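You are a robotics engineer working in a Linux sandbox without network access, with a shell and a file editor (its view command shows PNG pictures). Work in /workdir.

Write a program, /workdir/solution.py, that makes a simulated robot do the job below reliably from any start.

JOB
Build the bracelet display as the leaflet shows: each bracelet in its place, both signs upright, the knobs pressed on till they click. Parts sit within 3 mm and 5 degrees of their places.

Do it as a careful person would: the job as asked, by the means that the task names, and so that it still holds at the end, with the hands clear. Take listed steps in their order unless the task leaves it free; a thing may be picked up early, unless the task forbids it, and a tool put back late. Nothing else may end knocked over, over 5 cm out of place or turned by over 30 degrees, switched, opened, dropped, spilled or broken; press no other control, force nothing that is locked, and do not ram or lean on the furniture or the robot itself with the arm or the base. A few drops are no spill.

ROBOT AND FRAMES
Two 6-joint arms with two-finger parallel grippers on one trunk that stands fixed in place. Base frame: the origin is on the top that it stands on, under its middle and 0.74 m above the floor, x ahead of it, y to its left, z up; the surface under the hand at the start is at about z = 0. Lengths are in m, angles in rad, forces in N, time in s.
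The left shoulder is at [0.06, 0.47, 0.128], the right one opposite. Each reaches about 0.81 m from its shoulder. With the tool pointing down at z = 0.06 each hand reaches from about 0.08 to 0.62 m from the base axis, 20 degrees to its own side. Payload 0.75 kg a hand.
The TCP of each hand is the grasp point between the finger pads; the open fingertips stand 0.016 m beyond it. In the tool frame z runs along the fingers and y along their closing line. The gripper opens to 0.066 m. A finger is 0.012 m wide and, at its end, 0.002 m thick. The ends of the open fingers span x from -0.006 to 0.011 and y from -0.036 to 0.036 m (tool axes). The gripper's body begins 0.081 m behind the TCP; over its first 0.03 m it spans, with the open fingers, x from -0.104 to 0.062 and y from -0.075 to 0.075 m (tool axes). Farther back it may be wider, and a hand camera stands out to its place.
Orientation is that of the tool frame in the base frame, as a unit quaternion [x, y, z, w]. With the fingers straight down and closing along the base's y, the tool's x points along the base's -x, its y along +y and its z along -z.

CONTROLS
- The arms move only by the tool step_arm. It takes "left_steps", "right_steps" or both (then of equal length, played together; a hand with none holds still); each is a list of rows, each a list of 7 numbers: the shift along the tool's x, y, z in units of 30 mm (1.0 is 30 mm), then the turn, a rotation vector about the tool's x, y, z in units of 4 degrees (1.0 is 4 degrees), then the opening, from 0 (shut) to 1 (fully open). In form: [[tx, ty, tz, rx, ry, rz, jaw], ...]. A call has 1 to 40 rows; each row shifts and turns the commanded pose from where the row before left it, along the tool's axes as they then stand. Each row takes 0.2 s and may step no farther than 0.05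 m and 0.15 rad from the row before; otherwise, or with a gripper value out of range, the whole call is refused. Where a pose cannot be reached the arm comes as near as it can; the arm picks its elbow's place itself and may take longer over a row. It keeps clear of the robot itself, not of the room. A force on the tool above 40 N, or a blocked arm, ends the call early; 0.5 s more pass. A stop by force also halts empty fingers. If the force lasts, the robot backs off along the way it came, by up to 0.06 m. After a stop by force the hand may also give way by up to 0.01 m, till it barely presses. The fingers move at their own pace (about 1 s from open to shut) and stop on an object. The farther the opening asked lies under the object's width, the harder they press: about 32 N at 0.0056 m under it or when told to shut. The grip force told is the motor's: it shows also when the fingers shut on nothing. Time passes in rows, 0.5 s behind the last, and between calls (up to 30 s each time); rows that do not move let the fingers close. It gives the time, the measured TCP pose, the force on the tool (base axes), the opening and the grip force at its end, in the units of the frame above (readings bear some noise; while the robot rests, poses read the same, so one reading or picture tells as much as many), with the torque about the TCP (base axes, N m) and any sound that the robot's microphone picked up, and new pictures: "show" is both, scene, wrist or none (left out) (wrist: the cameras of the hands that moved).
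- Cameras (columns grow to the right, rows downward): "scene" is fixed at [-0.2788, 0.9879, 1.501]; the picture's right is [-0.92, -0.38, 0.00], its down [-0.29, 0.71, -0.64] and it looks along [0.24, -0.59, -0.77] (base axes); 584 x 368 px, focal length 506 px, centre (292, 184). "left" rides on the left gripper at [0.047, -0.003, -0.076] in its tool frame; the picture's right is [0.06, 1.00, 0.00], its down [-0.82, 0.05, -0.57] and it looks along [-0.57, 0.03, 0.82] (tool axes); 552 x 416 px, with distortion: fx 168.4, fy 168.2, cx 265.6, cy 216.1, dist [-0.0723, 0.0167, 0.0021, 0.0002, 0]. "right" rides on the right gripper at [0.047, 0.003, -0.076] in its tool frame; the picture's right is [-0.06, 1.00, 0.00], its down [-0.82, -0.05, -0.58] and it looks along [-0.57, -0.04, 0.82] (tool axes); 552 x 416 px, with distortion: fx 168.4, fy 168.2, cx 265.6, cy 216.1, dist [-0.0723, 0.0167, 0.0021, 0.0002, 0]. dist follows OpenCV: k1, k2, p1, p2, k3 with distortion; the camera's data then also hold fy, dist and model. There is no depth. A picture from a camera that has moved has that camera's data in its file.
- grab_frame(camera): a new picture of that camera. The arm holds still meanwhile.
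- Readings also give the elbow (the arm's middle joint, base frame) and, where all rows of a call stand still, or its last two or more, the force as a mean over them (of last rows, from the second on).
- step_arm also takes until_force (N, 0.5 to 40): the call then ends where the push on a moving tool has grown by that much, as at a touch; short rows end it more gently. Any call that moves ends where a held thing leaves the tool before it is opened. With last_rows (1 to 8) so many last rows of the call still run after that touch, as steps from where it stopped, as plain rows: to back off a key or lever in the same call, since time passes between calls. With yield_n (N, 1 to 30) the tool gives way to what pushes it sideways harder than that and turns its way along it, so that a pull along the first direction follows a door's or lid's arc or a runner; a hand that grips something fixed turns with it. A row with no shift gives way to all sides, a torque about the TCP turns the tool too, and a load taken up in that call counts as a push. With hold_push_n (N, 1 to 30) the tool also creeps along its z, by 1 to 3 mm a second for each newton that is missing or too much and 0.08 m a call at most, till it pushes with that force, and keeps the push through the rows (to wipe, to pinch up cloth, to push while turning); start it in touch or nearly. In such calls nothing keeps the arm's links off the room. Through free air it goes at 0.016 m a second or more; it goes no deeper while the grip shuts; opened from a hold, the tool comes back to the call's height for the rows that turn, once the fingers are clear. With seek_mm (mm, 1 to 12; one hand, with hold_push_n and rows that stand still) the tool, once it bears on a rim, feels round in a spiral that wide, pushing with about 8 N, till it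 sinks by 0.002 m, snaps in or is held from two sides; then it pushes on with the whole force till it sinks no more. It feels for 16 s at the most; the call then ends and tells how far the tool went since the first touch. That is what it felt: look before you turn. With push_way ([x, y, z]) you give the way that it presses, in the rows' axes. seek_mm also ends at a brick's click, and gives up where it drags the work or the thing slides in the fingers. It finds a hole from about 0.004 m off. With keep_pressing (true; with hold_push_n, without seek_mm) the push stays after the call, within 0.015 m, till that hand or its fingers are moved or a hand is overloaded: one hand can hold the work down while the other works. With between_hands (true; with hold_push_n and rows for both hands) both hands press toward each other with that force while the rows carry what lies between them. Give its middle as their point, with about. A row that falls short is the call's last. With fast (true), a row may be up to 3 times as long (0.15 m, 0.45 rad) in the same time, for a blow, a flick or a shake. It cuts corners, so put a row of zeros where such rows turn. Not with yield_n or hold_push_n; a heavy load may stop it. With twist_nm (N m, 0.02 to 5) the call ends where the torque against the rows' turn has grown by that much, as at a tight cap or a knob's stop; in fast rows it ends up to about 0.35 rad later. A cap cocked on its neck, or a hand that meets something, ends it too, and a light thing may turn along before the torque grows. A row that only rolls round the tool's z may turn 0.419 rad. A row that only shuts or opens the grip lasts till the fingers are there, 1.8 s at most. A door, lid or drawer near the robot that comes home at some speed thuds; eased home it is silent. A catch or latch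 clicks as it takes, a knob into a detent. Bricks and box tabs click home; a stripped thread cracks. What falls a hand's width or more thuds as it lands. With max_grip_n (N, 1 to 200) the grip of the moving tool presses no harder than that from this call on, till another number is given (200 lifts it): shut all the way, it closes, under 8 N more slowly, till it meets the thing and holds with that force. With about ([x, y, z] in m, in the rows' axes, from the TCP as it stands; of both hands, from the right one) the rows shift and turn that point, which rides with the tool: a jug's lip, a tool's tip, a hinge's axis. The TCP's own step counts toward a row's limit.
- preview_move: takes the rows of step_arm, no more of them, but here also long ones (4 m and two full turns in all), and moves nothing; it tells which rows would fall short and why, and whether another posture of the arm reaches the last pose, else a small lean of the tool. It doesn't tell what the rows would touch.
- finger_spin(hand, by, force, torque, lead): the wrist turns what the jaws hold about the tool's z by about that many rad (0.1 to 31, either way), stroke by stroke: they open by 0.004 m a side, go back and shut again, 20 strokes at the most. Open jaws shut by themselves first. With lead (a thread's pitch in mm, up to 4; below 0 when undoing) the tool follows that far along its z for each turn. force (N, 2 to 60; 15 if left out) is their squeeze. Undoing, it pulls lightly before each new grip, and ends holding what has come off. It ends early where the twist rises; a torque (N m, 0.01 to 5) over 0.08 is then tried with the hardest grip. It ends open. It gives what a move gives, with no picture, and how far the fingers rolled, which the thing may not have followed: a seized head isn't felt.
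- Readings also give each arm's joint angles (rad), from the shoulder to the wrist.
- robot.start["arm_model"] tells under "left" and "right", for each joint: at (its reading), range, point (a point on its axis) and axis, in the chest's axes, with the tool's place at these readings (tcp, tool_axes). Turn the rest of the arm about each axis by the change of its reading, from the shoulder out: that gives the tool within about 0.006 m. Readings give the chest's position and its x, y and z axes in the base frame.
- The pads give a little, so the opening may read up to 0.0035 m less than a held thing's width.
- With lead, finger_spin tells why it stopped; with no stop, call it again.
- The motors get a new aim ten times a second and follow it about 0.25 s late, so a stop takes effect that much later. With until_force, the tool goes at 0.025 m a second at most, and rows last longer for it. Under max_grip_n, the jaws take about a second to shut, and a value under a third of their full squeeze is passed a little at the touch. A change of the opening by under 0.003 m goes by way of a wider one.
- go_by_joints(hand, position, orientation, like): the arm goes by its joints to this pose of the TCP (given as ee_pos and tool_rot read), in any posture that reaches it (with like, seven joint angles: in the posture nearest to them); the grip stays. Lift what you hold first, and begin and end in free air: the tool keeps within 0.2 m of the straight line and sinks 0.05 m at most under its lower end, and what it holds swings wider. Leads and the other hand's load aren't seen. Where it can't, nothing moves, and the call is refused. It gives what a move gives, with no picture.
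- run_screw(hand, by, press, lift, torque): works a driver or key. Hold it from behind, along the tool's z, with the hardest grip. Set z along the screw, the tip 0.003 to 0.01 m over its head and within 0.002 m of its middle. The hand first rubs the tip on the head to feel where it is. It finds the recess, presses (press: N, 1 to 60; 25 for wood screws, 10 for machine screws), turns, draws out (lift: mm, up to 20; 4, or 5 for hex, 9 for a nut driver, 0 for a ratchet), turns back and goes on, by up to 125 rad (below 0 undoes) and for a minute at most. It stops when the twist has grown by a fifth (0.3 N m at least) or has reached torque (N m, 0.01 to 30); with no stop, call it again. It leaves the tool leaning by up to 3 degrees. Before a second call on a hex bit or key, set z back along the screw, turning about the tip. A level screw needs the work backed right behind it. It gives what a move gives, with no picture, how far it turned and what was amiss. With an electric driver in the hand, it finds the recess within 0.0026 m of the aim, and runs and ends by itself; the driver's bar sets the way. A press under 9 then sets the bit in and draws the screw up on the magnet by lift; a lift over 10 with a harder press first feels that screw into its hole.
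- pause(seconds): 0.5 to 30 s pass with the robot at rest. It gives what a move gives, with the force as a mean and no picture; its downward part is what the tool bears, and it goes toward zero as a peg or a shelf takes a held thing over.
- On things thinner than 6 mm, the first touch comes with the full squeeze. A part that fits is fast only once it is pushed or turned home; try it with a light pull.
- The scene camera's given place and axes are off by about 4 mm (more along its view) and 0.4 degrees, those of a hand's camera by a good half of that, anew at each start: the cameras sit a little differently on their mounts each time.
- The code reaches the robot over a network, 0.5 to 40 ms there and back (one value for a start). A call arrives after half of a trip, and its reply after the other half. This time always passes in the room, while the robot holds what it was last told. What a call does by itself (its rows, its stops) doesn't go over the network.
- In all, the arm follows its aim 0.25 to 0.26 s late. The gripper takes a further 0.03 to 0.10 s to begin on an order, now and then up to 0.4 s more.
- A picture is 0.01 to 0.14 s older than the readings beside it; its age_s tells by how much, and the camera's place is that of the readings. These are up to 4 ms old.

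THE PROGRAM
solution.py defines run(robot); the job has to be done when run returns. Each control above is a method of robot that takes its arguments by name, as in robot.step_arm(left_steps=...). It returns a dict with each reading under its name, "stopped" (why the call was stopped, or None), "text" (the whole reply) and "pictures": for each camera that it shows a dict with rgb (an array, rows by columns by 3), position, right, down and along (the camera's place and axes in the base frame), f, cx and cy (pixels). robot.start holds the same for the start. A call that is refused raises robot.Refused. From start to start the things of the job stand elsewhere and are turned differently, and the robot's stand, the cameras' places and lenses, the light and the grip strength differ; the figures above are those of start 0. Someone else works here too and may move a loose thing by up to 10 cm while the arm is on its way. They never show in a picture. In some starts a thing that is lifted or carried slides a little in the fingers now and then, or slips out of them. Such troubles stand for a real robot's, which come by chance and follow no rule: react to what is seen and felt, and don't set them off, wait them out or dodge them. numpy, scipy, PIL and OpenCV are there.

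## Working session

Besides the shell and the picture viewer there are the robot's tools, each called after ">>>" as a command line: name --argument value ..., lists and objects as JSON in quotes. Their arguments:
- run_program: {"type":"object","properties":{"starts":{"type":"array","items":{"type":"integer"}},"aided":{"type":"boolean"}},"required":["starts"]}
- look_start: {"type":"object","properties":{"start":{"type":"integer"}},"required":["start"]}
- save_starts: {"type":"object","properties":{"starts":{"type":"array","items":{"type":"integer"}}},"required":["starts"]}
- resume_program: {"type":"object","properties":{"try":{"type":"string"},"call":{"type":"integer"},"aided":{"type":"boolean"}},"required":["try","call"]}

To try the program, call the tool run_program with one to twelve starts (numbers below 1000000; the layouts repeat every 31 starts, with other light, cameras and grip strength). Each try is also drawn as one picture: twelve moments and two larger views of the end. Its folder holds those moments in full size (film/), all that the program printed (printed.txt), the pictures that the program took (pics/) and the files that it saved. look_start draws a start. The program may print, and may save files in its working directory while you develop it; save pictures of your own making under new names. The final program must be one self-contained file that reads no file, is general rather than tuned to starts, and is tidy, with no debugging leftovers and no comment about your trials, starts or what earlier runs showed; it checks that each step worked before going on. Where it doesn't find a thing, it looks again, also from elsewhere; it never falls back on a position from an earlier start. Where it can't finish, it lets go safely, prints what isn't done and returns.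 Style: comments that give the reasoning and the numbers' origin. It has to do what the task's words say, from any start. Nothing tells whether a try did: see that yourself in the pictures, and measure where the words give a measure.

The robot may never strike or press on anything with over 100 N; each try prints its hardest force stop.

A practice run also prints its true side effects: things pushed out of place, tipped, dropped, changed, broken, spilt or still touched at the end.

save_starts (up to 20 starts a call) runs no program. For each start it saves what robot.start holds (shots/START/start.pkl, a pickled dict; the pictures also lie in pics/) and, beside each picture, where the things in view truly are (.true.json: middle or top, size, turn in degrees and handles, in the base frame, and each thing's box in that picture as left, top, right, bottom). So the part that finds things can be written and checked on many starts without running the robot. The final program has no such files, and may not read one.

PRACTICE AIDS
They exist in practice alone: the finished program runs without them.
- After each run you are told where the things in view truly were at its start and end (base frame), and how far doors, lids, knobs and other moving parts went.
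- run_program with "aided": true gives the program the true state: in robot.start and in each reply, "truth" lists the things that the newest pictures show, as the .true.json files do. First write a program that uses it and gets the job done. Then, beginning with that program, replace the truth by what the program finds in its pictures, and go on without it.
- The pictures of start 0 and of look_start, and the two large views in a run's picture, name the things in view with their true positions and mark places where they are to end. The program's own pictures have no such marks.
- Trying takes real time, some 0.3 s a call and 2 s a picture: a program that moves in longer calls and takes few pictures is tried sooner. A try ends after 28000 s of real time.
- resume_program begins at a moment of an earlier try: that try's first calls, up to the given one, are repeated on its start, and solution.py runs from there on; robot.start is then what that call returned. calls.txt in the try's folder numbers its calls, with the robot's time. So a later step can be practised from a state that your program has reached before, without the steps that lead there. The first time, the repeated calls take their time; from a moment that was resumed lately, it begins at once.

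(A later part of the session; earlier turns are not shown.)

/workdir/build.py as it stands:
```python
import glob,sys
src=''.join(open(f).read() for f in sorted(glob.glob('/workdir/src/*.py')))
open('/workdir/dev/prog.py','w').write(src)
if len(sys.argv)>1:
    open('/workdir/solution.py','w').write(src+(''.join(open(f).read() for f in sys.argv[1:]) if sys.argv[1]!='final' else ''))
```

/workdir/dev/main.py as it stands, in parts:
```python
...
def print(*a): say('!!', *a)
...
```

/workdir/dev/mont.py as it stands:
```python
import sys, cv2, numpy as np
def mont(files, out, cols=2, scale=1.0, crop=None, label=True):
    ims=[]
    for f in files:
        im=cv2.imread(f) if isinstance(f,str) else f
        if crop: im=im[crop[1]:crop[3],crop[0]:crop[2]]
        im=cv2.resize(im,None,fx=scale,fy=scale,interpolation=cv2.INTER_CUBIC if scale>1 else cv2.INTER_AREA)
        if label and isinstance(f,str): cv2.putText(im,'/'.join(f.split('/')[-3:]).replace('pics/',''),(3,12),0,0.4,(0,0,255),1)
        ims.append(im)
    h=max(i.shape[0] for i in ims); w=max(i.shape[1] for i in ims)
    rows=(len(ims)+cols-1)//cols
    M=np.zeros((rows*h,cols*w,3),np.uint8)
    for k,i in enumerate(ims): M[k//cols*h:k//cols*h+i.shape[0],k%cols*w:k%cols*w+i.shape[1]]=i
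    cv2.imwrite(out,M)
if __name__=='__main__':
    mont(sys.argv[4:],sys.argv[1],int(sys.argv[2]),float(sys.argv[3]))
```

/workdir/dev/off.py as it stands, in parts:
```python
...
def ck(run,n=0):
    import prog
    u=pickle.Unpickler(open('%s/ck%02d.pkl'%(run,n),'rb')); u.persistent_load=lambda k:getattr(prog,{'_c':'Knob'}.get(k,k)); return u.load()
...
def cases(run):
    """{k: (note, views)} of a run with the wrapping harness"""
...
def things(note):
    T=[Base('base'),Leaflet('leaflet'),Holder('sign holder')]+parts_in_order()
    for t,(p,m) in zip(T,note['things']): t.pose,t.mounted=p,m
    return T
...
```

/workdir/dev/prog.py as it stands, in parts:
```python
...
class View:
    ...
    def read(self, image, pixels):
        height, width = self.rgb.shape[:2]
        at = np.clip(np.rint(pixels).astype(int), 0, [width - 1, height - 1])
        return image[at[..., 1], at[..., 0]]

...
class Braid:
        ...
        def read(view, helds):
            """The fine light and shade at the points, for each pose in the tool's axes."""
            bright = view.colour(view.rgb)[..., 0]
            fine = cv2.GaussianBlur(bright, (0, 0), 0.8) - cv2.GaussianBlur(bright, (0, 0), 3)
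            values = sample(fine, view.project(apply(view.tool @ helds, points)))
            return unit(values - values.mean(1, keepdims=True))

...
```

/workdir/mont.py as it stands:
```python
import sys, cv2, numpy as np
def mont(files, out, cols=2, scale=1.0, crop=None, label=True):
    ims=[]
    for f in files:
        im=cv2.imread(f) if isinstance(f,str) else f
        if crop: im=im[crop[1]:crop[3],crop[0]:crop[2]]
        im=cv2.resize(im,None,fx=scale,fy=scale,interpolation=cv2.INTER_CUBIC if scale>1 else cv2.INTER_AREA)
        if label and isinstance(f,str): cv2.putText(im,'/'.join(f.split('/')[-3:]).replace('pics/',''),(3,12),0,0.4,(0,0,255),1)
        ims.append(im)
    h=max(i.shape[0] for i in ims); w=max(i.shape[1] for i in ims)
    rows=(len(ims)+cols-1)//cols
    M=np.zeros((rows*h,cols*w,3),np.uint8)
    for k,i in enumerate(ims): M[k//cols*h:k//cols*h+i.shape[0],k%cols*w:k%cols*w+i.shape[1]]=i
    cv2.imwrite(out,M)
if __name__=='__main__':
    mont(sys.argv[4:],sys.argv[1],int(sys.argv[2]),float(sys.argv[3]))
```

```bash
cd /workdir; cat dev/off.py; cat src/20_pictures.py
```

```text
import sys,pickle,json,glob,time; sys.path.insert(0,'/workdir/dev'); sys.path.insert(0,'/workdir')
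from prog import *
from mont import mont
np.set_printoptions(linewidth=200,suppress=True,precision=2)
class Fake:
    def __init__(s,start): s.start=start
def load(run):
    f=open(run+'/log.pkl','rb'); out=[]
    try:
        while True: out.append(pickle.load(f))
    except Exception: pass
    if isinstance(out[0],list): out=[e[:3] for e in out[0]]
    return out
def pic(p):
    return p if p['rgb'].ndim==3 else dict(p,rgb=cv2.imdecode(p['rgb'],1))
def draw(v,items,scale=2,crop=None):
    im=cv2.resize(v.rgb[...,::-1].copy(),None,fx=scale,fy=scale,interpolation=cv2.INTER_CUBIC); allp=[]
    for faces,pose in items:
        for pieces,paint in faces:
            P,px,n=v.outline(pieces,pose,v.hidden); allp.append(px)
            for p in px: cv2.circle(im,tuple(np.rint(((p+.5)*scale-.5)*16).astype(int)),12,(0,255,0),-1,cv2.LINE_AA,4)
    if crop:
        allp=np.vstack(allp); c=(allp.min(0)+allp.max(0))/2 if len(allp) else np.array([276,150])
        im=cv2.getRectSubPix(im,(int(crop[0]*scale),int(crop[1]*scale)),tuple(map(float,c*scale)))
    return im
def replay(run):
    """views of an e2 run with calibration redone; cached"""
    import os
    log=load(run); rb=Fake(log[0][2]); arms={s:Arm(rb,s) for s in('right','left')}; C=Calibration(list(arms.values())); V=[]; truth={}
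    for e in log:
        if e[0]=='note':
            if e[1]=='view': V[-1].tag=e[2]['tag']
            continue
        n,k,r=e; t=r.get('truth',[]) if isinstance(r,dict) else []; t=t['things'] if isinstance(t,dict) else t
        for x in t: truth[(x['name'],round(x['centre'][0],2),round(x['centre'][1],2))]=x
        if 'right_joint angles' in r:
            for A in arms.values(): A.take(r)
        for side,p in r['pictures'].items():
            if side!='scene':
                A=arms[side]; V.append(View(pic(p),A)); V[-1].tag='start'
    truth=list(truth.values()); b=[t for t in truth if t['name']=='display base'][0]
    if os.path.exists(run+'/cal.pkl'): cal=pickle.load(open(run+'/cal.pkl','rb'))
    else:
        for v in V[:2]: C.see_fingers(v)
        for v in V:
            if v.tag=='base' or (v.tag=='survey' and not any(s[0] is v.arm and s[1] is not None for s in C.evidence)):
                v.update()
                if v.tag=='survey':
                    sc,pose=search([v],WALNUT,Base.stencils,np.arange(0,180,6)*DEG,(.15,-.3),(.55,.15),(),1)[0]
                    f=max([Fit(Base.faces,pose@turn(2,a),[v],[.03]*3+[.1]*3,16) for a in(0,np.pi)],key=lambda f:f.support)
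                    if not C.places: C.places.append(np.r_[f.pose[:2,3],heading(f.pose)])
                else: f=Fit(Base.faces,C.base(),[v],[.02]*3+[.06]*3,16)
                if f.support>.6: C.see_base(v,f)
        cal=(C.places,{s:(a.offsets,a.mount) for s,a in arms.items()}); pickle.dump(cal,open(run+'/cal.pkl','wb'))
    for s,a in arms.items(): a.offsets,a.mount=cal[1][s]
    for v in V: v.update()
    return V,truth,flat(*cal[0][-1])
RUNS=['runs/010_start7']+sorted(r for r in glob.glob('runs/011_*') if not r.endswith('12'))
def tpose(t,z=None):
    return flat(t['centre'][0],t['centre'][1],t['yaw']*DEG,t['foot_top_z'][0] if z is None else z)
def target(v,truth):
    ts=[t for t in truth if t['name']==v.tag]
    return min(ts,key=lambda t:np.linalg.norm(v.project(np.array(t['centre']))-[265,110]))
def crop(v,p,w,h,scale):
    c=v.project(np.array(p)); im=cv2.getRectSubPix(v.rgb[...,::-1].copy(),(w,h),tuple(map(float,c)))
    return cv2.resize(im,None,fx=scale,fy=scale,interpolation=cv2.INTER_CUBIC)
def mine(T,B):
    """truth -> my frame through the base; returns function(t,z)->pose"""
    b=[t for t in T if t['name']=='display base'][0]; M=B@inverse(flat(b['centre'][0],b['centre'][1],(b['yaw']+90)*DEG))
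    return lambda t,z=None: M@tpose(t,z)
def rectify(v,pose,u,w,cell):
    """picture on the plane z=0 of pose; columns x in u, rows y in w (mm)"""
    g=grid((u[0]*MM,w[0]*MM),(u[1]*MM,w[1]*MM),cell*MM); px=v.project(apply(pose,g))
    im=sample(v.rgb[...,::-1].copy(),px,cv2.INTER_CUBIC); im[~v.shows(px)]=(255,0,255); return im
def ck(run,n=0):
    import prog
    u=pickle.Unpickler(open('%s/ck%02d.pkl'%(run,n),'rb')); u.persistent_load=lambda k:getattr(prog,{'_c':'Knob'}.get(k,k)); return u.load()
def allviews(run,job):
    """every hand picture of the run, with the job's calibration"""
    V=[]
    for e in load(run):
        if e[0] in('note','refused'): continue
        r=e[2]
        if 'right_joint angles' in r and e[0]!='grab_frame':
            for a in job.arms: a.take(r)
        for a in job.arms:
            if a.side in r['pictures']: V.append(View(pic(r['pictures'][a.side]),a)); V[-1].truth=r.get('truth')
    return V
def cases(run):
    """{k: (note, views)} of a run with the wrapping harness"""
    log=load(run); rb=Fake(log[0][2]); arms={s:Arm(rb,s) for s in('right','left')}; raw=[]; out={}
    for e in log:
        if e[0]=='refused': continue
        if e[0]=='note':
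            n=e[2]; A=arms[n['side']]; A.offsets,A.mount=n['offsets'],n['mount']; V=[]
            for p,j,o,t in raw[-n['n']:]:
                A.joints,A.opening=j,o; V.append(View(pic(p),A)); V[-1].truth=t['things'] if isinstance(t,dict) else t
            out[n['k']]=(n,V); continue
        r=e[2]
        if e[0]!='grab_frame': last=r
        for s,A in arms.items():
            if s in r['pictures']: A.take(last); raw.append((r['pictures'][s],A.joints,A.opening,r.get('truth')))
    return out
def things(note):
    T=[Base('base'),Leaflet('leaflet'),Holder('sign holder')]+parts_in_order()
    for t,(p,m) in zip(T,note['things']): t.pose,t.mounted=p,m
    return T
def truerr(view,T,thing,pose):
    """truth - mine (mm), through the base"""
    b=[x for x in view.truth if x['name']=='display base']; ts=[x for x in view.truth if x['name']==thing.name]
    if not b or not ts: return np.full(3,np.nan)
    b=b[0]; M=T[0].pose@inverse(flat(b['centre'][0],b['centre'][1],(b['yaw']+90)*DEG))
    h=np.vstack(thing.hull()); c=apply(pose,(h.min(0)+h.max(0))/2)
    return min((apply(M,np.array(x['centre']))-c for x in ts),key=np.linalg.norm)*1e3


# ------------------------------------------------------------------ pictures

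WORK_AREA = np.array([[-0.08, -0.60], [0.68, 0.40]])      # the part of the table that the hands can reach


def grid(low, high, cell):
    """Points (rows: y, columns: x) that cover a rectangle of the table."""
    x, y = np.meshgrid(np.arange(low[0], high[0], cell), np.arange(low[1], high[1], cell))
    return np.stack([x, y, 0 * x], -1)


def sample(image, pixels, way=cv2.INTER_LINEAR):
    pixels = pixels.astype(np.float32)
    return cv2.remap(image, pixels[..., 0], pixels[..., 1], way, borderMode=cv2.BORDER_REPLICATE)


class Paint:
    """Ranges of brightness, redness and yellowness (see View.colour); several ranges are alternatives."""

    SOFTNESS = np.float32([0.2, 0.05, 0.06])

    def __init__(self, *ranges, rough=False, fringe=0.2):
        """fringe: by so many pixels its edges may all seem to lie inside or outside of the true ones."""
        self.ranges, self.rough, self.fringe = np.float32(ranges), rough, fringe

    def match(self, colour, shade=0):
        best = 0
        for low, high in self.ranges.transpose(0, 2, 1):
            beyond = (colour - np.clip(colour, low - np.float32([shade, 0, 0]), high)) / self.SOFTNESS
            best = np.maximum(best, np.exp(-0.5 * (beyond ** 2).sum(-1)))
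        return best

    def map(self, view, shade=0):
        """How well each pixel matches, if it may be darker by so much. Braided cord is rough: its brightness varies by 4 %
        or more, the table's by 1 %."""
        colour = view.colour(view.rgb)
        if not self.rough:
            return self.match(colour, shade)
        smooth = cv2.GaussianBlur(colour, (0, 0), 1.5)
        roughness = cv2.GaussianBlur(np.abs(colour - smooth)[..., 0], (0, 0), 1.2)
        return self.match(smooth, shade) * np.clip(roughness / 0.02 - 0.75, 0, 1)


class View:
    """A hand camera's picture, with its lens and its camera's pose (x right, y down, z along the view)."""

    TONES = np.float32([[1 / 3, 1, 0.5], [1 / 3, -1, 0.5], [1 / 3, 0, -1]])      # brightness, redness and yellowness from RGB

    def __init__(self, picture, arm):
        self.rgb = np.asarray(picture["rgb"])
        self.focal = np.array([picture["f"], picture["fy"]])
        self.centre = np.array([picture["cx"], picture["cy"]])
        self.dist = np.array(picture["dist"], float)
        self.arm, self.joints, self.opening = arm, arm.joints.copy(), arm.opening
        self.update()
        # Most of the work area is bare table: its colour, out of the shadows, tells exposure and colour cast.
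        pixels = self.project(grid(*WORK_AREA, 0.015).reshape(-1, 3))
        seen = self.read(self.rgb, pixels[self.shows(pixels)]).astype(np.float32)
        seen = seen[np.argsort(seen.sum(1))][len(seen) // 2:len(seen) * 9 // 10]
        self.white = np.median(seen, axis=0) if len(seen) else np.float32([200, 200, 200])

    def update(self):
        """Take the camera's pose from the arm's calibration, and mask the fingers."""
        self.tool = self.arm.tool(self.joints)
        self.pose = self.tool @ self.arm.mount
        self.hidden = 255 * cv2.dilate(self.mask(fingers(self.opening), self.tool), np.ones((5, 5), np.uint8))
        self.hidden[-30:] = 255      # the palm may show along the lower border
        self.covers = {}
        return self

    def colour(self, rgb):
        """Brightness, redness and yellowness: logarithms of the ratios to the table, whose colour is thus (0, 0, 0)."""
        logs = np.log(np.maximum(rgb, 0) / self.white + np.float32(0.05)) - np.float32(0.05)
        return logs @ self.TONES

    def project(self, points):
        p = (points - self.pose[:3, 3]) @ self.pose[:3, :3]
        # Points far outside the picture, or behind the camera, are held at three focal lengths.
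        z = np.maximum(p[..., 2], np.hypot(p[..., 0], p[..., 1]) / 3 + 1e-9)
        x, y = p[..., 0] / z, p[..., 1] / z
        r2 = x * x + y * y
        k1, k2, p1, p2, k3 = self.dist
        a = 1 + r2 * (k1 + r2 * (k2 + r2 * k3))
        return np.stack([x * a + 2 * p1 * x * y + p2 * (r2 + 2 * x * x),
                         y * a + 2 * p2 * x * y + p1 * (r2 + 2 * y * y)], -1) * self.focal + self.centre

    def read(self, image, pixels):
        height, width = self.rgb.shape[:2]
        at = np.clip(np.rint(pixels).astype(int), 0, [width - 1, height - 1])
        return image[at[..., 1], at[..., 0]]

    def shows(self, pixels, hidden=None, heights=0.0):
        """Whether what lies at these pixels, at these heights, is in sight (see covered)."""
        height, width = self.rgb.shape[:2]
        inside = ((pixels >= 3) & (pixels <= [width - 4, height - 4])).all(-1)
        return inside & (self.read(self.hidden if hidden is None else hidden, pixels) <= np.clip(heights / MM + 1.5, 0, 254))

    def rims(self, pieces, pose, spacing):
        """For each piece, points round its silhouette, so many pixels apart, and the rim's direction there."""
        eye = apply(inverse(pose), self.pose[:3, 3])
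        for piece in pieces:
            rays = unit(piece - eye)
            x, y, z = ahead = unit(rays.sum(0))
            across = np.array([[-z, 0, x], [x * y, -x * x - z * z, y * z]])
            plane = np.float32(rays @ across.T / np.maximum(rays @ ahead, 1e-3)[:, None])
            corners = cv2.convexHull(plane, returnPoints=False)[:, 0]
            if cv2.contourArea(plane[corners], oriented=True) < 0:
                corners = corners[::-1]
            corners = np.append(corners, corners[0])
            arc = np.cumsum(np.append(0, np.linalg.norm(np.diff(rays[corners], axis=0), axis=1) + 1e-9))
            count = max(8, int(arc[-1] * self.focal[0] / spacing))
            at = (np.arange(count) + 0.5) * arc[-1] / count
            edge = np.searchsorted(arc, at) - 1
            along = np.diff(piece[corners], axis=0)[edge]
            points = piece[corners[edge]] + along * ((at - arc[edge]) / np.diff(arc)[edge])[:, None]
            yield apply(pose, points), unit(along) @ pose[:3, :3].T

    def polygons(self, rims):
        """The rims in the picture, in eighths of a pixel. One that runs the wrong way round there is behind the camera."""
        ends = np.cumsum([len(rim) for rim in rims])[:-1]
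        pixels = np.rint(self.project(np.vstack(rims)) * 8).astype(np.int32)
        return [polygon for polygon in np.split(pixels, ends) if cv2.contourArea(polygon, oriented=True) > 0]

    def filled(self, polygons, values=itertools.repeat(1)):
        mask = np.zeros(self.rgb.shape[:2], np.uint8)
        for polygon, value in zip(polygons, values):
            cv2.fillPoly(mask, [polygon], value, shift=3)
        return mask

    def mask(self, pieces, pose):
        return self.filled(self.polygons([points for points, _ in self.rims(pieces, pose, 1.5)]))

    def covered(self, others):
        """For each pixel, below what height (mm) the fingers or these things may hide what is there: the camera looks down."""
        for thing in others:
            if self.covers.get(thing, [None])[0] is not thing.pose:
                tops = [int(min(apply(thing.pose, piece)[:, 2].max() / MM, 255)) for piece in thing.hull()]
                rims = [points for points, _ in self.rims(thing.hull(), thing.pose, 2)]
                self.covers[thing] = thing.pose, [(polygon, top) for rim, top in zip(rims, tops) for polygon in self.polygons([rim])]
        covers = sorted((cover for thing in others for cover in self.covers[thing][1]), key=lambda cover: cover[1])
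        heights = self.filled([polygon for polygon, _ in covers], [top for _, top in covers])
        return np.maximum(self.hidden, cv2.dilate(heights, np.ones((5, 5), np.uint8)))

    def normals(self, points, along):
        pixels = self.project(points)
        return pixels, unit(self.project(points + 1e-4 * along) - pixels)[:, ::-1] * [1, -1]

    def outline(self, pieces, pose, hidden):
        """Points 3 pixels apart on the outline of all pieces together: in space, in the picture, and the outward normals."""
        rims, along = zip(*self.rims(pieces, pose, 1))
        points = np.vstack(rims)[::3]
        pixels, normals = self.normals(points, np.vstack(along)[::3])
        keep = self.shows(pixels, hidden, points[:, 2])
        if len(pieces) > 1:
            keep &= self.read(self.filled(self.polygons(rims)), pixels + 1.8 * normals) == 0
        return points[keep], pixels[keep], normals[keep]

    def edges(self, pixels, normals, reach, paint):
        """Along each normal, the best edge within the reach (pixels) with the paint on its inner side; and how good it is, 0 to 1.

        Next to a thing its shadow may be as dark as it is. But a shadow has no hue and fades slowly; so hue counts threefold, and
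        of the change over 2 pixels (the blur's width), only what it has beyond the change before and behind.
        """
        steps = np.arange(-reach - 3, reach + 3.1, 0.5)
        values = sample(self.rgb.astype(np.float32), pixels[:, None] + steps[:, None] * normals[:, None], cv2.INTER_CUBIC)
        tones = values / self.white @ (self.TONES * np.float32([1, 3, 3]))
        change = tones[:, 4:] - tones[:, :-4]
        slope = np.linalg.norm(change[:, 3:-3], axis=2)
        peak = (slope[:, 1:-1] >= slope[:, 2:]) & (slope[:, 1:-1] > slope[:, :-2])
        contrast = np.linalg.norm(change[:, 4:-4] - (change[:, :-8] + change[:, 8:]) / 2, axis=2) / (tones[:, 6:-6, 0] + 0.2)
        match = paint.match(self.colour(values))
        merit = peak * contrast / (contrast + 0.1) * (0.15 + 0.85 * match[:, 2:-10]) * (1 - 0.6 * match[:, 10:-2])
        steps = steps[6:-6]
        best = np.argmax(merit * (1 - 0.4 * np.abs(steps) / reach), axis=1)
        rows = np.arange(len(pixels))
        before, at, after = (slope[rows, best + k] for k in range(3))
        offset = steps[best] + np.clip(0.25 * (before - after) / np.minimum(before - 2 * at + after, -1e-6), -0.5, 0.5)
        return pixels + offset[:, None] * normals, merit[rows, best]


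class Fit:
    """Moves a thing until its outline lies on the edges in the pictures.

    spread: how far it may shift along and turn about the axes of frame (standard deviations). reach: how far off it may be at
    first, in pixels. others: things that may hide it. riders: those of them that stand on it, and whose outlines count too.
    """

    def __init__(self, thing, pose, views, spread, reach, frame=None, others=(), riders=()):
        self.first, self.frame = pose, shift(*pose[:3, 3]) if frame is None else frame
        self.faces = [(view, view.covered([other for other in others if other is not owner]),
                       [apply(place, piece) for piece in pieces], paint)
                      for owner, place in [(thing, np.eye(4))] + [(rider, rider.place) for rider in riders]
                      for pieces, paint in owner.faces for view in views]
        self.step, self.prior = np.zeros(7), np.diag(np.array([*spread, thing.paint.fringe]) ** -2)
        self.pose, self.information, self.shown, self.support = pose, self.prior, 0, 0.0
        while reach > 3:
            self.improve(int(reach))
            reach *= 0.6
        self.improve(3)
        self.improve(2)

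    def at(self, step):
        return self.frame @ nudged(np.eye(4), step) @ inverse(self.frame) @ self.first

    def improve(self, reach):
        rows = []
        around = [self.at(self.step[:6] + 1e-5 * e) @ inverse(self.pose) for e in np.eye(6)]
        for view, hidden, pieces, paint in self.faces:
            points, pixels, normals = view.outline(pieces, self.pose, hidden)
            if len(points):
                found, merit = view.edges(pixels + self.step[6] * normals, normals, reach, paint)
                slopes = ((view.project(apply(np.array(around), points)) - pixels) * normals).sum(-1).T / 1e-5
                rows.append(np.c_[slopes, np.ones(len(points)), ((found - pixels) * normals).sum(1) - self.step[6],
                                  merit * view.shows(found, hidden, points[:, 2])])
        if not rows:
            return
        rows = np.vstack(rows)
        slopes, gaps, trust = rows[:, :7], rows[:, 7], np.clip(rows[:, 8] / 0.4, 0, 1) ** 2
        change = np.zeros(7)
        for scale in np.geomspace(reach / 2, max(0.4, reach / 6), 8):      # far points count less and less
            weights = trust / (1 + ((gaps - slopes @ change) / scale) ** 2) / (1.2 * scale) ** 2
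            self.information = slopes.T @ (weights[:, None] * slopes) + self.prior
            change = np.linalg.solve(self.information, slopes.T @ (weights * gaps) - self.prior @ self.step)
        self.step = self.step + change
        self.pose = self.at(self.step[:6])
        self.shown = len(rows)
        self.support = np.mean((np.abs(gaps - slopes @ change) < 1) * np.sqrt(trust))      # the share of the outline that is borne out

    def doubt(self):
        """The covariance of the pose."""
        return np.linalg.inv(self.information)[:6, :6]


def search(views, paint, stencils, yaws, low, high, others=(), count=3, level=0):
    """The best places on the table, or at this level over it, for a pattern of paint, as (score, pose) pairs.

    stencils: (height, inside, outside); the last two tell of x and y (mm) whether the paint should be there, or should not.
    """
    margin, cell = (0.15, 5 * MM) if len(yaws) > 1 else (0.051, 3 * MM)      # the small things are the round ones
    points = grid(np.subtract(low, margin), np.add(high, margin), cell) + level * UP
    matches = [paint.map(view) for view in views]
    hidden = [view.covered(others) for view in views]
    layers = []
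    for height, _, _ in stencils:
        total, weight = np.zeros((2, *points.shape[:2]), np.float32)
        for view, match, covered in zip(views, matches, hidden):
            pixels = view.project(points + height * MM * UP)
            nearness = view.shows(pixels, covered, level + height * MM) * np.linalg.norm(points - view.pose[:3, 3], axis=-1) ** -6
            total += sample(match, pixels) * nearness
            weight += nearness
        layers.append((total / (weight + 1e-6), np.float32(weight > 0)))
    half = int(margin / cell)
    around = grid([-half, -half], [half + 1, half + 1], 1) * cell / MM
    scores = np.zeros((len(yaws), *points.shape[:2]), np.float32)
    for score, yaw in zip(scores, yaws):
        x, y, _ = np.moveaxis(apply(turn(2, -yaw), around), -1, 0)
        for (_, inside, outside), (layer, seen) in zip(stencils, layers):
            for sign, kernel in ((1, np.float32(inside(x, y))), (-1, np.float32(outside(x, y)))):
                if kernel.any():      # what is out of sight counts for nothing, but two thirds in sight are enough
                    shown = np.maximum(cv2.filter2D(seen, -1, kernel), 0.65 * kernel.sum())
                    score += sign * cv2.filter2D(layer, -1, kernel) / shown / len(stencils)
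    best = np.where(((points[..., :2] >= low) & (points[..., :2] <= high)).all(-1), scores.max(0), -1)
    places = []
    for _ in range(count):
        at = np.unravel_index(best.argmax(), best.shape)
        places.append((float(best[at]), flat(*points[at][:2], yaws[scores[:, at[0], at[1]].argmax()], level)))
        best[np.linalg.norm(points - points[at], axis=-1) < 0.02] = -1
    return places
```

```bash
cd /workdir; for d in runs/056_*; do echo "== $d $(ls -la $d/log.pkl | awk '{print $5}')"; awk '/CHECKPOINT 11/,0' $d/out.txt | grep -B2 -E "SEEN|FIXED" | grep -E "look#|SEEN|FIXED" | paste - - | sed -e 's/\[[-0-9. ]*\]\[/[/' | cut -c1-130 | head -14; done; cat dev/ov.py; free -g
```

```text
== runs/056_start275 73876924
 look#105 0.50 [-0.3 -0.0 0.5] T[-1.6 -1.1 1.6]y-1	!! SEEN price accepted [(0, [0.022, 0.062])]
 look#112 0.57 [0.5 6.9 0.1] T[-2.4 -0.3 1.3]y-0t7	!! SEEN price refused [(7, [0.022, 0.062])]
 look#122 0.56 [0.1 0.6 0.2] T[-2.4 -6.3 0.7]y1	!! FIXED [(0, [0.022, 0.062])]
 look#125 0.68 [-0.4 -5.4 -0.2] T[-2.9 -0.3 2.8]y0	!! FIXED [(0, [0.022, 0.062])]
!! SEEN price refused [(90, [0.0, 0.003])]	
== runs/056_start282 67806527
 look#105 0.92 [0.0 -0.1 -0.1] T[0.2 0.1 0.4]y0	!! SEEN price accepted [(0, [0.022, 0.062])]
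 look#112 0.92 [-0.2 0.3 -0.2] T[-0.0 -0.7 0.7]y0	!! SEEN price accepted [(0, [0.022, 0.062])]
 look#119 0.92 [-0.2 0.2 -0.2] T[0.4 -0.5 0.7]y1	!! SEEN price accepted [(0, [0.022, 0.062])]
 look#126 0.85 [-0.9 6.2 -0.5] T[0.4 -0.7 0.2]y1t6	!! SEEN price refused [(6, [0.022, 0.062])]
 look#149 0.56 [0.0 -0.0 -0.5] T[-1.2 -0.3 -9.2]y-0t90	!! FIXED [(90, [0.031, 0.034])]
 look#159 0.85 [1.3 -6.2 0.3] T[-0.6 0.5 0.3]y-0t7	!! SEEN heade refused [(7, [0.11, 0.16])]
 look#169 0.96 [1.0 0.3 0.8] T[-1.3 1.0 0.4]y-1	!! FIXED [(0, [0.11, 0.16])]
 look#173 0.88 [0.0 6.9 0.2] T[-1.5 0.3 0.4]y-0t7	!! SEEN heade refused [(7, [0.11, 0.16])]
 look#195 0.90 [0.8 -0.1 0.7] T[-0.4 -0.4 0.3]y0	!! FIXED [(0, [0.11, 0.16])]
== runs/056_start283 61764379
 look#114 0.95 [-0.2 -0.2 -0.0] T[0.3 -0.1 0.7]y0	!! SEEN price accepted [(0, [0.022, 0.062])]
 look#121 0.88 [0.3 6.6 0.2] T[0.4 -0.7 0.9]y-0t6	!! SEEN price refused [(6, [0.022, 0.062])]
 look#131 0.96 [-0.2 -0.1 -0.0] T[0.3 -0.2 1.0]y0	!! FIXED [(0, [0.022, 0.062])]
 look#135 0.95 [0.2 0.3 -0.2] T[0.1 0.1 1.0]y0	!! SEEN price accepted [(0, [0.022, 0.062])]
 look#142 0.94 [-0.1 -0.0 -0.1] T[0.1 -0.1 1.0]y0	!! SEEN price accepted [(0, [0.022, 0.062])]
 look#155 0.81 [0.7 -6.7 0.2] T[0.9 1.5 0.2]y-0t7	!! SEEN heade refused [(7, [0.11, 0.16])]
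 look#165 0.91 [0.5 0.2 0.3] T[0.0 1.3 0.5]y-0	!! FIXED [(0, [0.11, 0.16])]
 look#169 0.95 [0.7 0.5 -0.1] T[-1.0 0.1 0.5]y0	!! SEEN heade accepted [(0, [0.11, 0.16])]
== runs/056_start285 65608235
 look#124 0.95 [0.2 0.1 -0.2] T[-1.2 -1.3 1.5]y0	!! SEEN price accepted [(0, [0.022, 0.062])]
 look#130 0.95 [0.1 0.1 -0.2] T[-0.8 -0.3 1.5]y0	!! SEEN price accepted [(0, [0.022, 0.062])]
 look#136 0.95 [0.1 0.2 -0.3] T[-0.3 -1.3 1.5]y0	!! SEEN price accepted [(0, [0.022, 0.062])]
 look#142 0.87 [-0.6 -1.0 -0.1] T[0.1 -2.0 1.2]y0t5	!! SEEN price accepted [(5, [0.022, 0.062])]
 look#155 0.80 [-3.9 -5.5 0.1] T[0.6 -0.1 0.2]y1t7	!! SEEN heade refused [(7, [0.11, 0.16])]
 look#165 0.95 [0.0 -0.1 0.0] T[0.1 1.0 0.1]y1	!! FIXED [(0, [0.11, 0.16])]
 look#169 0.81 [3.9 5.4 -0.3] T[1.2 0.3 -0.8]y1t7	!! SEEN heade refused [(7, [0.11, 0.16])]
 look#179 0.95 [-0.1 -0.1 0.1] T[1.3 0.2 0.0]y1	!! FIXED [(0, [0.11, 0.16])]
== runs/056_start286 66643705
 look#119 0.95 [0.1 0.9 -0.1] T[-1.0 -0.8 1.3]y0	!! SEEN price accepted [(0, [0.022, 0.062])]
 look#126 0.94 [0.1 -0.0 0.0] T[0.4 -0.8 0.5]y-0	!! SEEN price accepted [(0, [0.022, 0.062])]
 look#133 0.94 [0.3 1.1 -0.2] T[-0.3 -1.3 1.3]y0	!! SEEN price accepted [(0, [0.022, 0.062])]
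 look#140 0.86 [-2.0 -6.1 -0.1] T[0.6 -1.2 0.7]y0t7	!! SEEN price refused [(7, [0.022, 0.062])]
 look#156 0.94 [0.1 1.1 -0.3] T[0.1 -0.1 1.2]y-1	!! FIXED [(0, [0.022, 0.062])]
 look#166 0.76 [1.2 -0.2 0.2] T[-2.1 2.7 0.8]y-0t7	!! SEEN heade accepted [(7, [0.11, 0.16])]
 look#173 0.91 [2.8 5.8 -0.3] T[-0.2 0.7 0.5]y0t7	!! SEEN heade refused [(7, [0.11, 0.16])]
 look#183 0.95 [-0.0 -0.4 0.1] T[1.0 -0.1 -0.1]y-1	!! FIXED [(0, [0.11, 0.16])]
== runs/056_start287 67905967
 look#114 0.86 [-2.1 -5.9 0.1] T[1.0 -0.9 0.8]y-0t7	!! SEEN price refused [(7, [0.022, 0.062])]
 look#130 0.93 [0.5 0.8 -0.5] T[0.7 0.1 1.3]y-0	!! FIXED [(0, [0.022, 0.062])]
 look#134 0.86 [-2.1 -5.9 0.2] T[1.6 -0.9 0.7]y-0t7	!! SEEN price refused [(7, [0.022, 0.062])]
 look#150 0.93 [0.5 0.8 -0.5] T[0.6 -0.1 1.5]y-1	!! FIXED [(0, [0.022, 0.062])]
 look#154 0.91 [0.3 -0.1 0.0] T[0.4 -0.4 0.4]y-0	!! SEEN price accepted [(0, [0.022, 0.062])]
 look#161 0.93 [0.5 0.8 0.1] T[0.4 -0.2 1.3]y-0	!! SEEN price accepted [(0, [0.022, 0.062])]
 look#174 0.85 [-1.5 -5.6 0.3] T[-0.5 0.2 1.9]y-0t7	!! SEEN heade refused [(7, [0.11, 0.16])]
 look#184 0.95 [0.7 -0.0 0.2] T[-0.8 0.6 1.5]y-0	!! FIXED [(0, [0.11, 0.16])]
 look#188 0.90 [3.3 6.5 -0.2] T[-1.2 0.4 1.4]y0t7	!! SEEN heade refused [(7, [0.11, 0.16])]
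 look#198 0.94 [0.5 -0.2 0.3] T[-0.9 0.3 1.2]y-0	!! FIXED [(0, [0.11, 0.16])]
== runs/056_start289 67156701
 look#115 0.91 [-0.1 -0.4 -0.5] T[0.5 0.3 0.8]y0	!! SEEN price accepted [(0, [0.022, 0.062])]
 look#122 0.91 [-0.0 0.2 -0.3] T[0.6 0.2 0.7]y0	!! SEEN price accepted [(0, [0.022, 0.062])]
 look#129 0.92 [-0.1 0.1 0.0] T[0.0 0.3 1.0]y1	!! SEEN price accepted [(0, [0.022, 0.062])]
 look#136 0.87 [5.8 0.6 0.1] T[0.5 -0.5 0.9]y-0t5	!! SEEN price refused [(5, [0.022, 0.062])]
 look#146 0.91 [0.1 0.3 -0.0] T[0.0 0.5 0.7]y1	!! FIXED [(0, [0.022, 0.062])]
 look#156 0.85 [7.3 0.3 0.2] T[0.6 -0.0 1.4]y1t7	!! SEEN heade refused [(7, [0.11, 0.16])]
 look#166 0.95 [0.6 0.0 0.2] T[0.6 -0.3 1.4]y1	!! FIXED [(0, [0.11, 0.16])]
 look#170 0.86 [-6.1 -0.3 -0.1] T[0.9 0.2 1.4]y1t7	!! SEEN heade refused [(7, [0.11, 0.16])]
 look#187 0.95 [-0.1 0.0 -0.3] T[-0.5 -0.1 1.3]y0	!! FIXED [(0, [0.11, 0.16])]
== runs/056_start291 62557087
 look#119 0.88 [0.1 0.2 0.2] T[-0.5 -0.1 1.5]y-0	!! SEEN price accepted [(0, [0.022, 0.062])]
 look#126 0.80 [-1.3 0.1 0.1] T[0.1 -0.7 3.0]y-0t7	!! SEEN price accepted [(7, [0.022, 0.062])]
 look#133 0.78 [-1.3 0.0 -0.0] T[-0.1 -0.6 3.1]y0t7	!! SEEN price accepted [(7, [0.022, 0.062])]
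 look#140 0.87 [0.2 0.2 0.2] T[0.0 0.2 1.4]y-0	!! SEEN price accepted [(0, [0.022, 0.062])]
 look#153 0.88 [-6.1 -0.4 -0.1] T[0.5 0.2 1.0]y0t7	!! SEEN heade refused [(7, [0.11, 0.16])]
 look#163 0.94 [-0.3 -0.1 0.2] T[1.3 -1.2 1.6]y-0	!! FIXED [(0, [0.11, 0.16])]
 look#167 0.82 [6.1 0.1 -0.2] T[1.2 -0.1 1.0]y0t7	!! SEEN heade refused [(7, [0.11, 0.16])]
 look#183 0.94 [-0.3 0.1 0.1] T[1.0 -1.2 1.1]y-0	!! FIXED [(0, [0.11, 0.16])]
== runs/056_start306 66894573
 look#112 0.75 [0.9 6.4 -0.4] T[-1.4 0.3 1.7]y0t7	!! SEEN price refused [(7, [0.022, 0.062])]
 look#122 0.79 [0.3 -0.0 -0.6] T[-0.6 -0.4 1.8]y-0	!! FIXED [(0, [0.022, 0.062])]
 look#126 0.90 [0.5 -0.1 -0.5] T[-0.7 -0.7 1.7]y0	!! SEEN price accepted [(0, [0.022, 0.062])]
 look#133 0.89 [0.4 0.0 -0.5] T[-1.0 -0.7 1.8]y0	!! SEEN price accepted [(0, [0.022, 0.062])]
 look#140 0.74 [0.9 6.3 -0.5] T[-1.4 -0.3 1.7]y0t7	!! SEEN price refused [(7, [0.022, 0.062])]
 look#150 0.91 [0.5 -0.0 -0.3] T[-0.8 -0.8 1.8]y0	!! FIXED [(0, [0.022, 0.062])]
 look#160 0.87 [0.2 6.5 -0.0] T[-1.3 -0.5 0.2]y-1t7	!! SEEN heade refused [(7, [0.11, 0.16])]
 look#170 0.96 [-0.5 -0.8 -0.1] T[0.2 -0.2 0.1]y-1	!! FIXED [(0, [0.11, 0.16])]
 look#174 0.86 [-0.3 -6.7 -0.0] T[0.5 -0.9 -0.1]y-1t7	!! SEEN heade refused [(7, [0.11, 0.16])]
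 look#184 0.96 [-0.5 -0.6 0.6] T[0.8 -0.6 0.1]y-2	!! FIXED [(0, [0.11, 0.16])]
== runs/056_start337 69818998
 look#131 0.79 [0.5 0.1 -0.6] T[-0.9 -0.6 1.5]y1	!! SEEN price accepted [(0, [0.022, 0.062])]
 look#138 0.77 [1.0 6.3 -0.6] T[-1.1 -0.7 1.6]y1t7	!! SEEN price refused [(7, [0.022, 0.062])]
 look#148 0.65 [0.4 0.1 -0.0] T[-0.6 -0.3 1.6]y1	!! FIXED [(0, [0.022, 0.062])]
 look#152 0.65 [0.4 -0.0 -0.5] T[-0.4 -0.0 1.7]y0	!! SEEN price accepted [(0, [0.022, 0.062])]
 look#159 0.80 [0.2 0.1 -0.6] T[-0.7 0.1 1.4]y1	!! SEEN price accepted [(0, [0.022, 0.062])]
 look#172 0.89 [0.5 6.9 -0.0] T[-1.5 -1.0 0.4]y0t7	!! SEEN heade refused [(7, [0.11, 0.16])]
 look#182 0.90 [-0.5 0.0 -0.2] T[-0.3 -1.2 0.3]y-1	!! FIXED [(0, [0.11, 0.16])]
 look#186 0.86 [-0.4 -6.3 0.2] T[-0.6 -1.3 -0.1]y-0t7	!! SEEN heade refused [(7, [0.11, 0.16])]
 look#196 0.96 [0.3 -0.5 0.7] T[0.7 -0.7 -0.0]y-1	!! FIXED [(0, [0.11, 0.16])]
# ov.py run cols scale x0 y0 w h(half-res px of first view; or 'a') ks... : montage of overlays
import sys,cv2,glob,numpy as np
run=sys.argv[1]; cols=int(sys.argv[2]); s=float(sys.argv[3]); ims=[]
for n in sys.argv[4:]:
    k,_,v=n.partition('.'); v=int(v or 0)
    f=glob.glob('/workdir/runs/%s/o%03d_*.jpg'%(run,int(k)))[0]; im=cv2.imread(f)[:660,1104*v+180:1104*v+940]; im=cv2.resize(im,None,fx=s,fy=s,interpolation=cv2.INTER_AREA if s<1 else cv2.INTER_CUBIC)
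    cv2.putText(im,n,(3,16),0,.6,(0,0,255),2); ims.append(im)
while len(ims)%cols: ims.append(ims[0]*0)
cv2.imwrite('/workdir/tmp/a.png',np.vstack([np.hstack(ims[i:i+cols]) for i in range(0,len(ims),cols)]))
               total        used        free      shared  buff/cache   available
Mem:               3           0           2           0           0           3
Swap:              0           0           0
```

```bash
cd /workdir; cp -r src src_v13b 2>/dev/null; python3 build.py >/dev/null; cat > dev/t160.py <<'E'
# collect every two-view look at a handled sign, with truth, into small files
from off import *
import re,os
for run in sys.argv[1:]:
    if not os.path.exists(run+'/log.pkl'): continue
    C=cases(run); job=ck(run,12); out=[]; txt=open(run+'/out.txt').read()
    let={p.name:p.lettering for p in job.parts[11:]}
    ks=sorted(C)
    for k in ks:
        n,V=C[k]
        if n['what']=='look' and 'sign' in n['thing'] and len(V)==2:
            T=things(n); part=[t for t in T if t.name==n['thing']][0]
            if part.pose[2,3]<.015:      # in the holder: lettering
                let[part.name]=part.read(V[0],n['pose']@part.middle)[0]; 
                out.append(dict(run=run,k=k,holder=True,note=n,V=V,letters=let[part.name])); continue
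            tr=[x for v in V for x in (v.truth or []) if x['name']==part.name]
            extra={C[j][0]['what']:C[j][1][0] for j in ks if k<j<=k+3 and C[j][0]['what'] in('endA','endB','top')}
            out.append(dict(run=run,k=k,holder=False,note=n,V=V,letters=let[part.name],truth=tr[-1] if tr else None,extra=extra))
    for o in out:
        for v in list(o['V'])+list(o.get('extra',{}).values()): v.arm.robot=None; v.arm.reply=None; v.covers={}
    pickle.dump(out,open('tmp/sg_%s.pkl'%run.split('/')[-1],'wb')); print(run,len(out),flush=True)
E
time (ls -d runs/056_* | xargs -P2 -n1 python3 dev/t160.py); ls -la tmp/sg_*; ls -la runs/*/log.pkl | awk '{print $9}' | cut -d/ -f2 | cut -d_ -f1 | sort | uniq -c
```

```text
runs/056_start282 24
runs/056_start283 14
runs/056_start285 15
runs/056_start286 16
runs/056_start287 22
runs/056_start289 18
runs/056_start291 16
runs/056_start306 19
runs/056_start337 20
-rw-r--r-- 1 agent agent 60960433 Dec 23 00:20 tmp/sg_056_start282.pkl
-rw-r--r-- 1 agent agent 42493479 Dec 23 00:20 tmp/sg_056_start283.pkl
-rw-r--r-- 1 agent agent 41576280 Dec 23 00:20 tmp/sg_056_start285.pkl
-rw-r--r-- 1 agent agent 46186607 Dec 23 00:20 tmp/sg_056_start286.pkl
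-rw-r--r-- 1 agent agent 57267069 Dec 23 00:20 tmp/sg_056_start287.pkl
-rw-r--r-- 1 agent agent 49880059 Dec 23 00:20 tmp/sg_056_start289.pkl
-rw-r--r-- 1 agent agent 46186538 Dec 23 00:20 tmp/sg_056_start291.pkl
-rw-r--r-- 1 agent agent 51726794 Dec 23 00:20 tmp/sg_056_start306.pkl
-rw-r--r-- 1 agent agent 53573552 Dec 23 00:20 tmp/sg_056_start337.pkl
      2 005
      6 006
      1 007
      2 008
     10 009
      1 010
      7 011
      1 015
      1 016
      1 017
      1 018
      1 019
      1 020
      2 024
      1 025
      2 026
      1 027
      1 029
      2 030
      3 031
      4 033
      1 034
      1 036
      1 037
      1 040
      5 045
      6 046
      3 048
      1 049
     10 056Traceback (most recent call last):
  File "/workdir/dev/t160.py", line 6, in <module>
    C=cases(run); job=ck(run,12); out=[]; txt=open(run+'/out.txt').read()
                      ~~^^^^^^^^
  File "/workdir/dev/off.py", line 77, in ck
    u=pickle.Unpickler(open('%s/ck%02d.pkl'%(run,n),'rb')); u.persistent_load=lambda k:getattr(prog,{'_c':'Knob'}.get(k,k)); return u.load()
                       ~~~~^^^^^^^^^^^^^^^^^^^^^^^^^^^^^^
FileNotFoundError: [Errno 2] No such file or directory: 'runs/056_start275/ck12.pkl'

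real	0m17.251s
user	0m28.951s
sys	0m3.326s
```

```bash
cd /workdir; cat > dev/ovm.py <<'E'
# ovm.py cols scale run:k.view ... : montage of overlay crops round the green dots, from several runs
import sys,cv2,glob,numpy as np
cols=int(sys.argv[1]); s=float(sys.argv[2]); ims=[]
for n in sys.argv[3:]:
    run,_,r=n.partition(':'); k,_,v=r.partition('.'); v=int(v or 0)
    im=cv2.imread(glob.glob('/workdir/runs/%s/o%03d_*.jpg'%(run if '_' in run else '056_start'+run,int(k)))[0])[:,1104*v:1104*(v+1)]
    g=np.argwhere((im[...,1]>200)&(im[...,0]<110)&(im[...,2]<110)); c=(g.min(0)+g.max(0))/2 if len(g) else np.array([300,550])
    im=cv2.resize(cv2.getRectSubPix(im,(220,220),(float(c[1]),float(c[0]))),None,fx=s,fy=s,interpolation=cv2.INTER_CUBIC)
    cv2.putText(im,n,(3,16),0,.55,(0,0,255),2); ims.append(im)
while len(ims)%cols: ims.append(ims[0]*0)
cv2.imwrite('/workdir/tmp/a.png',np.vstack([np.hstack(ims[i:i+cols]) for i in range(0,len(ims),cols)]))
E
python3 dev/ovm.py 4 1.6 291:126.0 291:126.1 285:142.0 285:142.1 286:166.0 286:166.1 282:149.0 282:149.1 275:101.0 275:101.1 275:112.0 275:112.1
```

```text
(no output)
```

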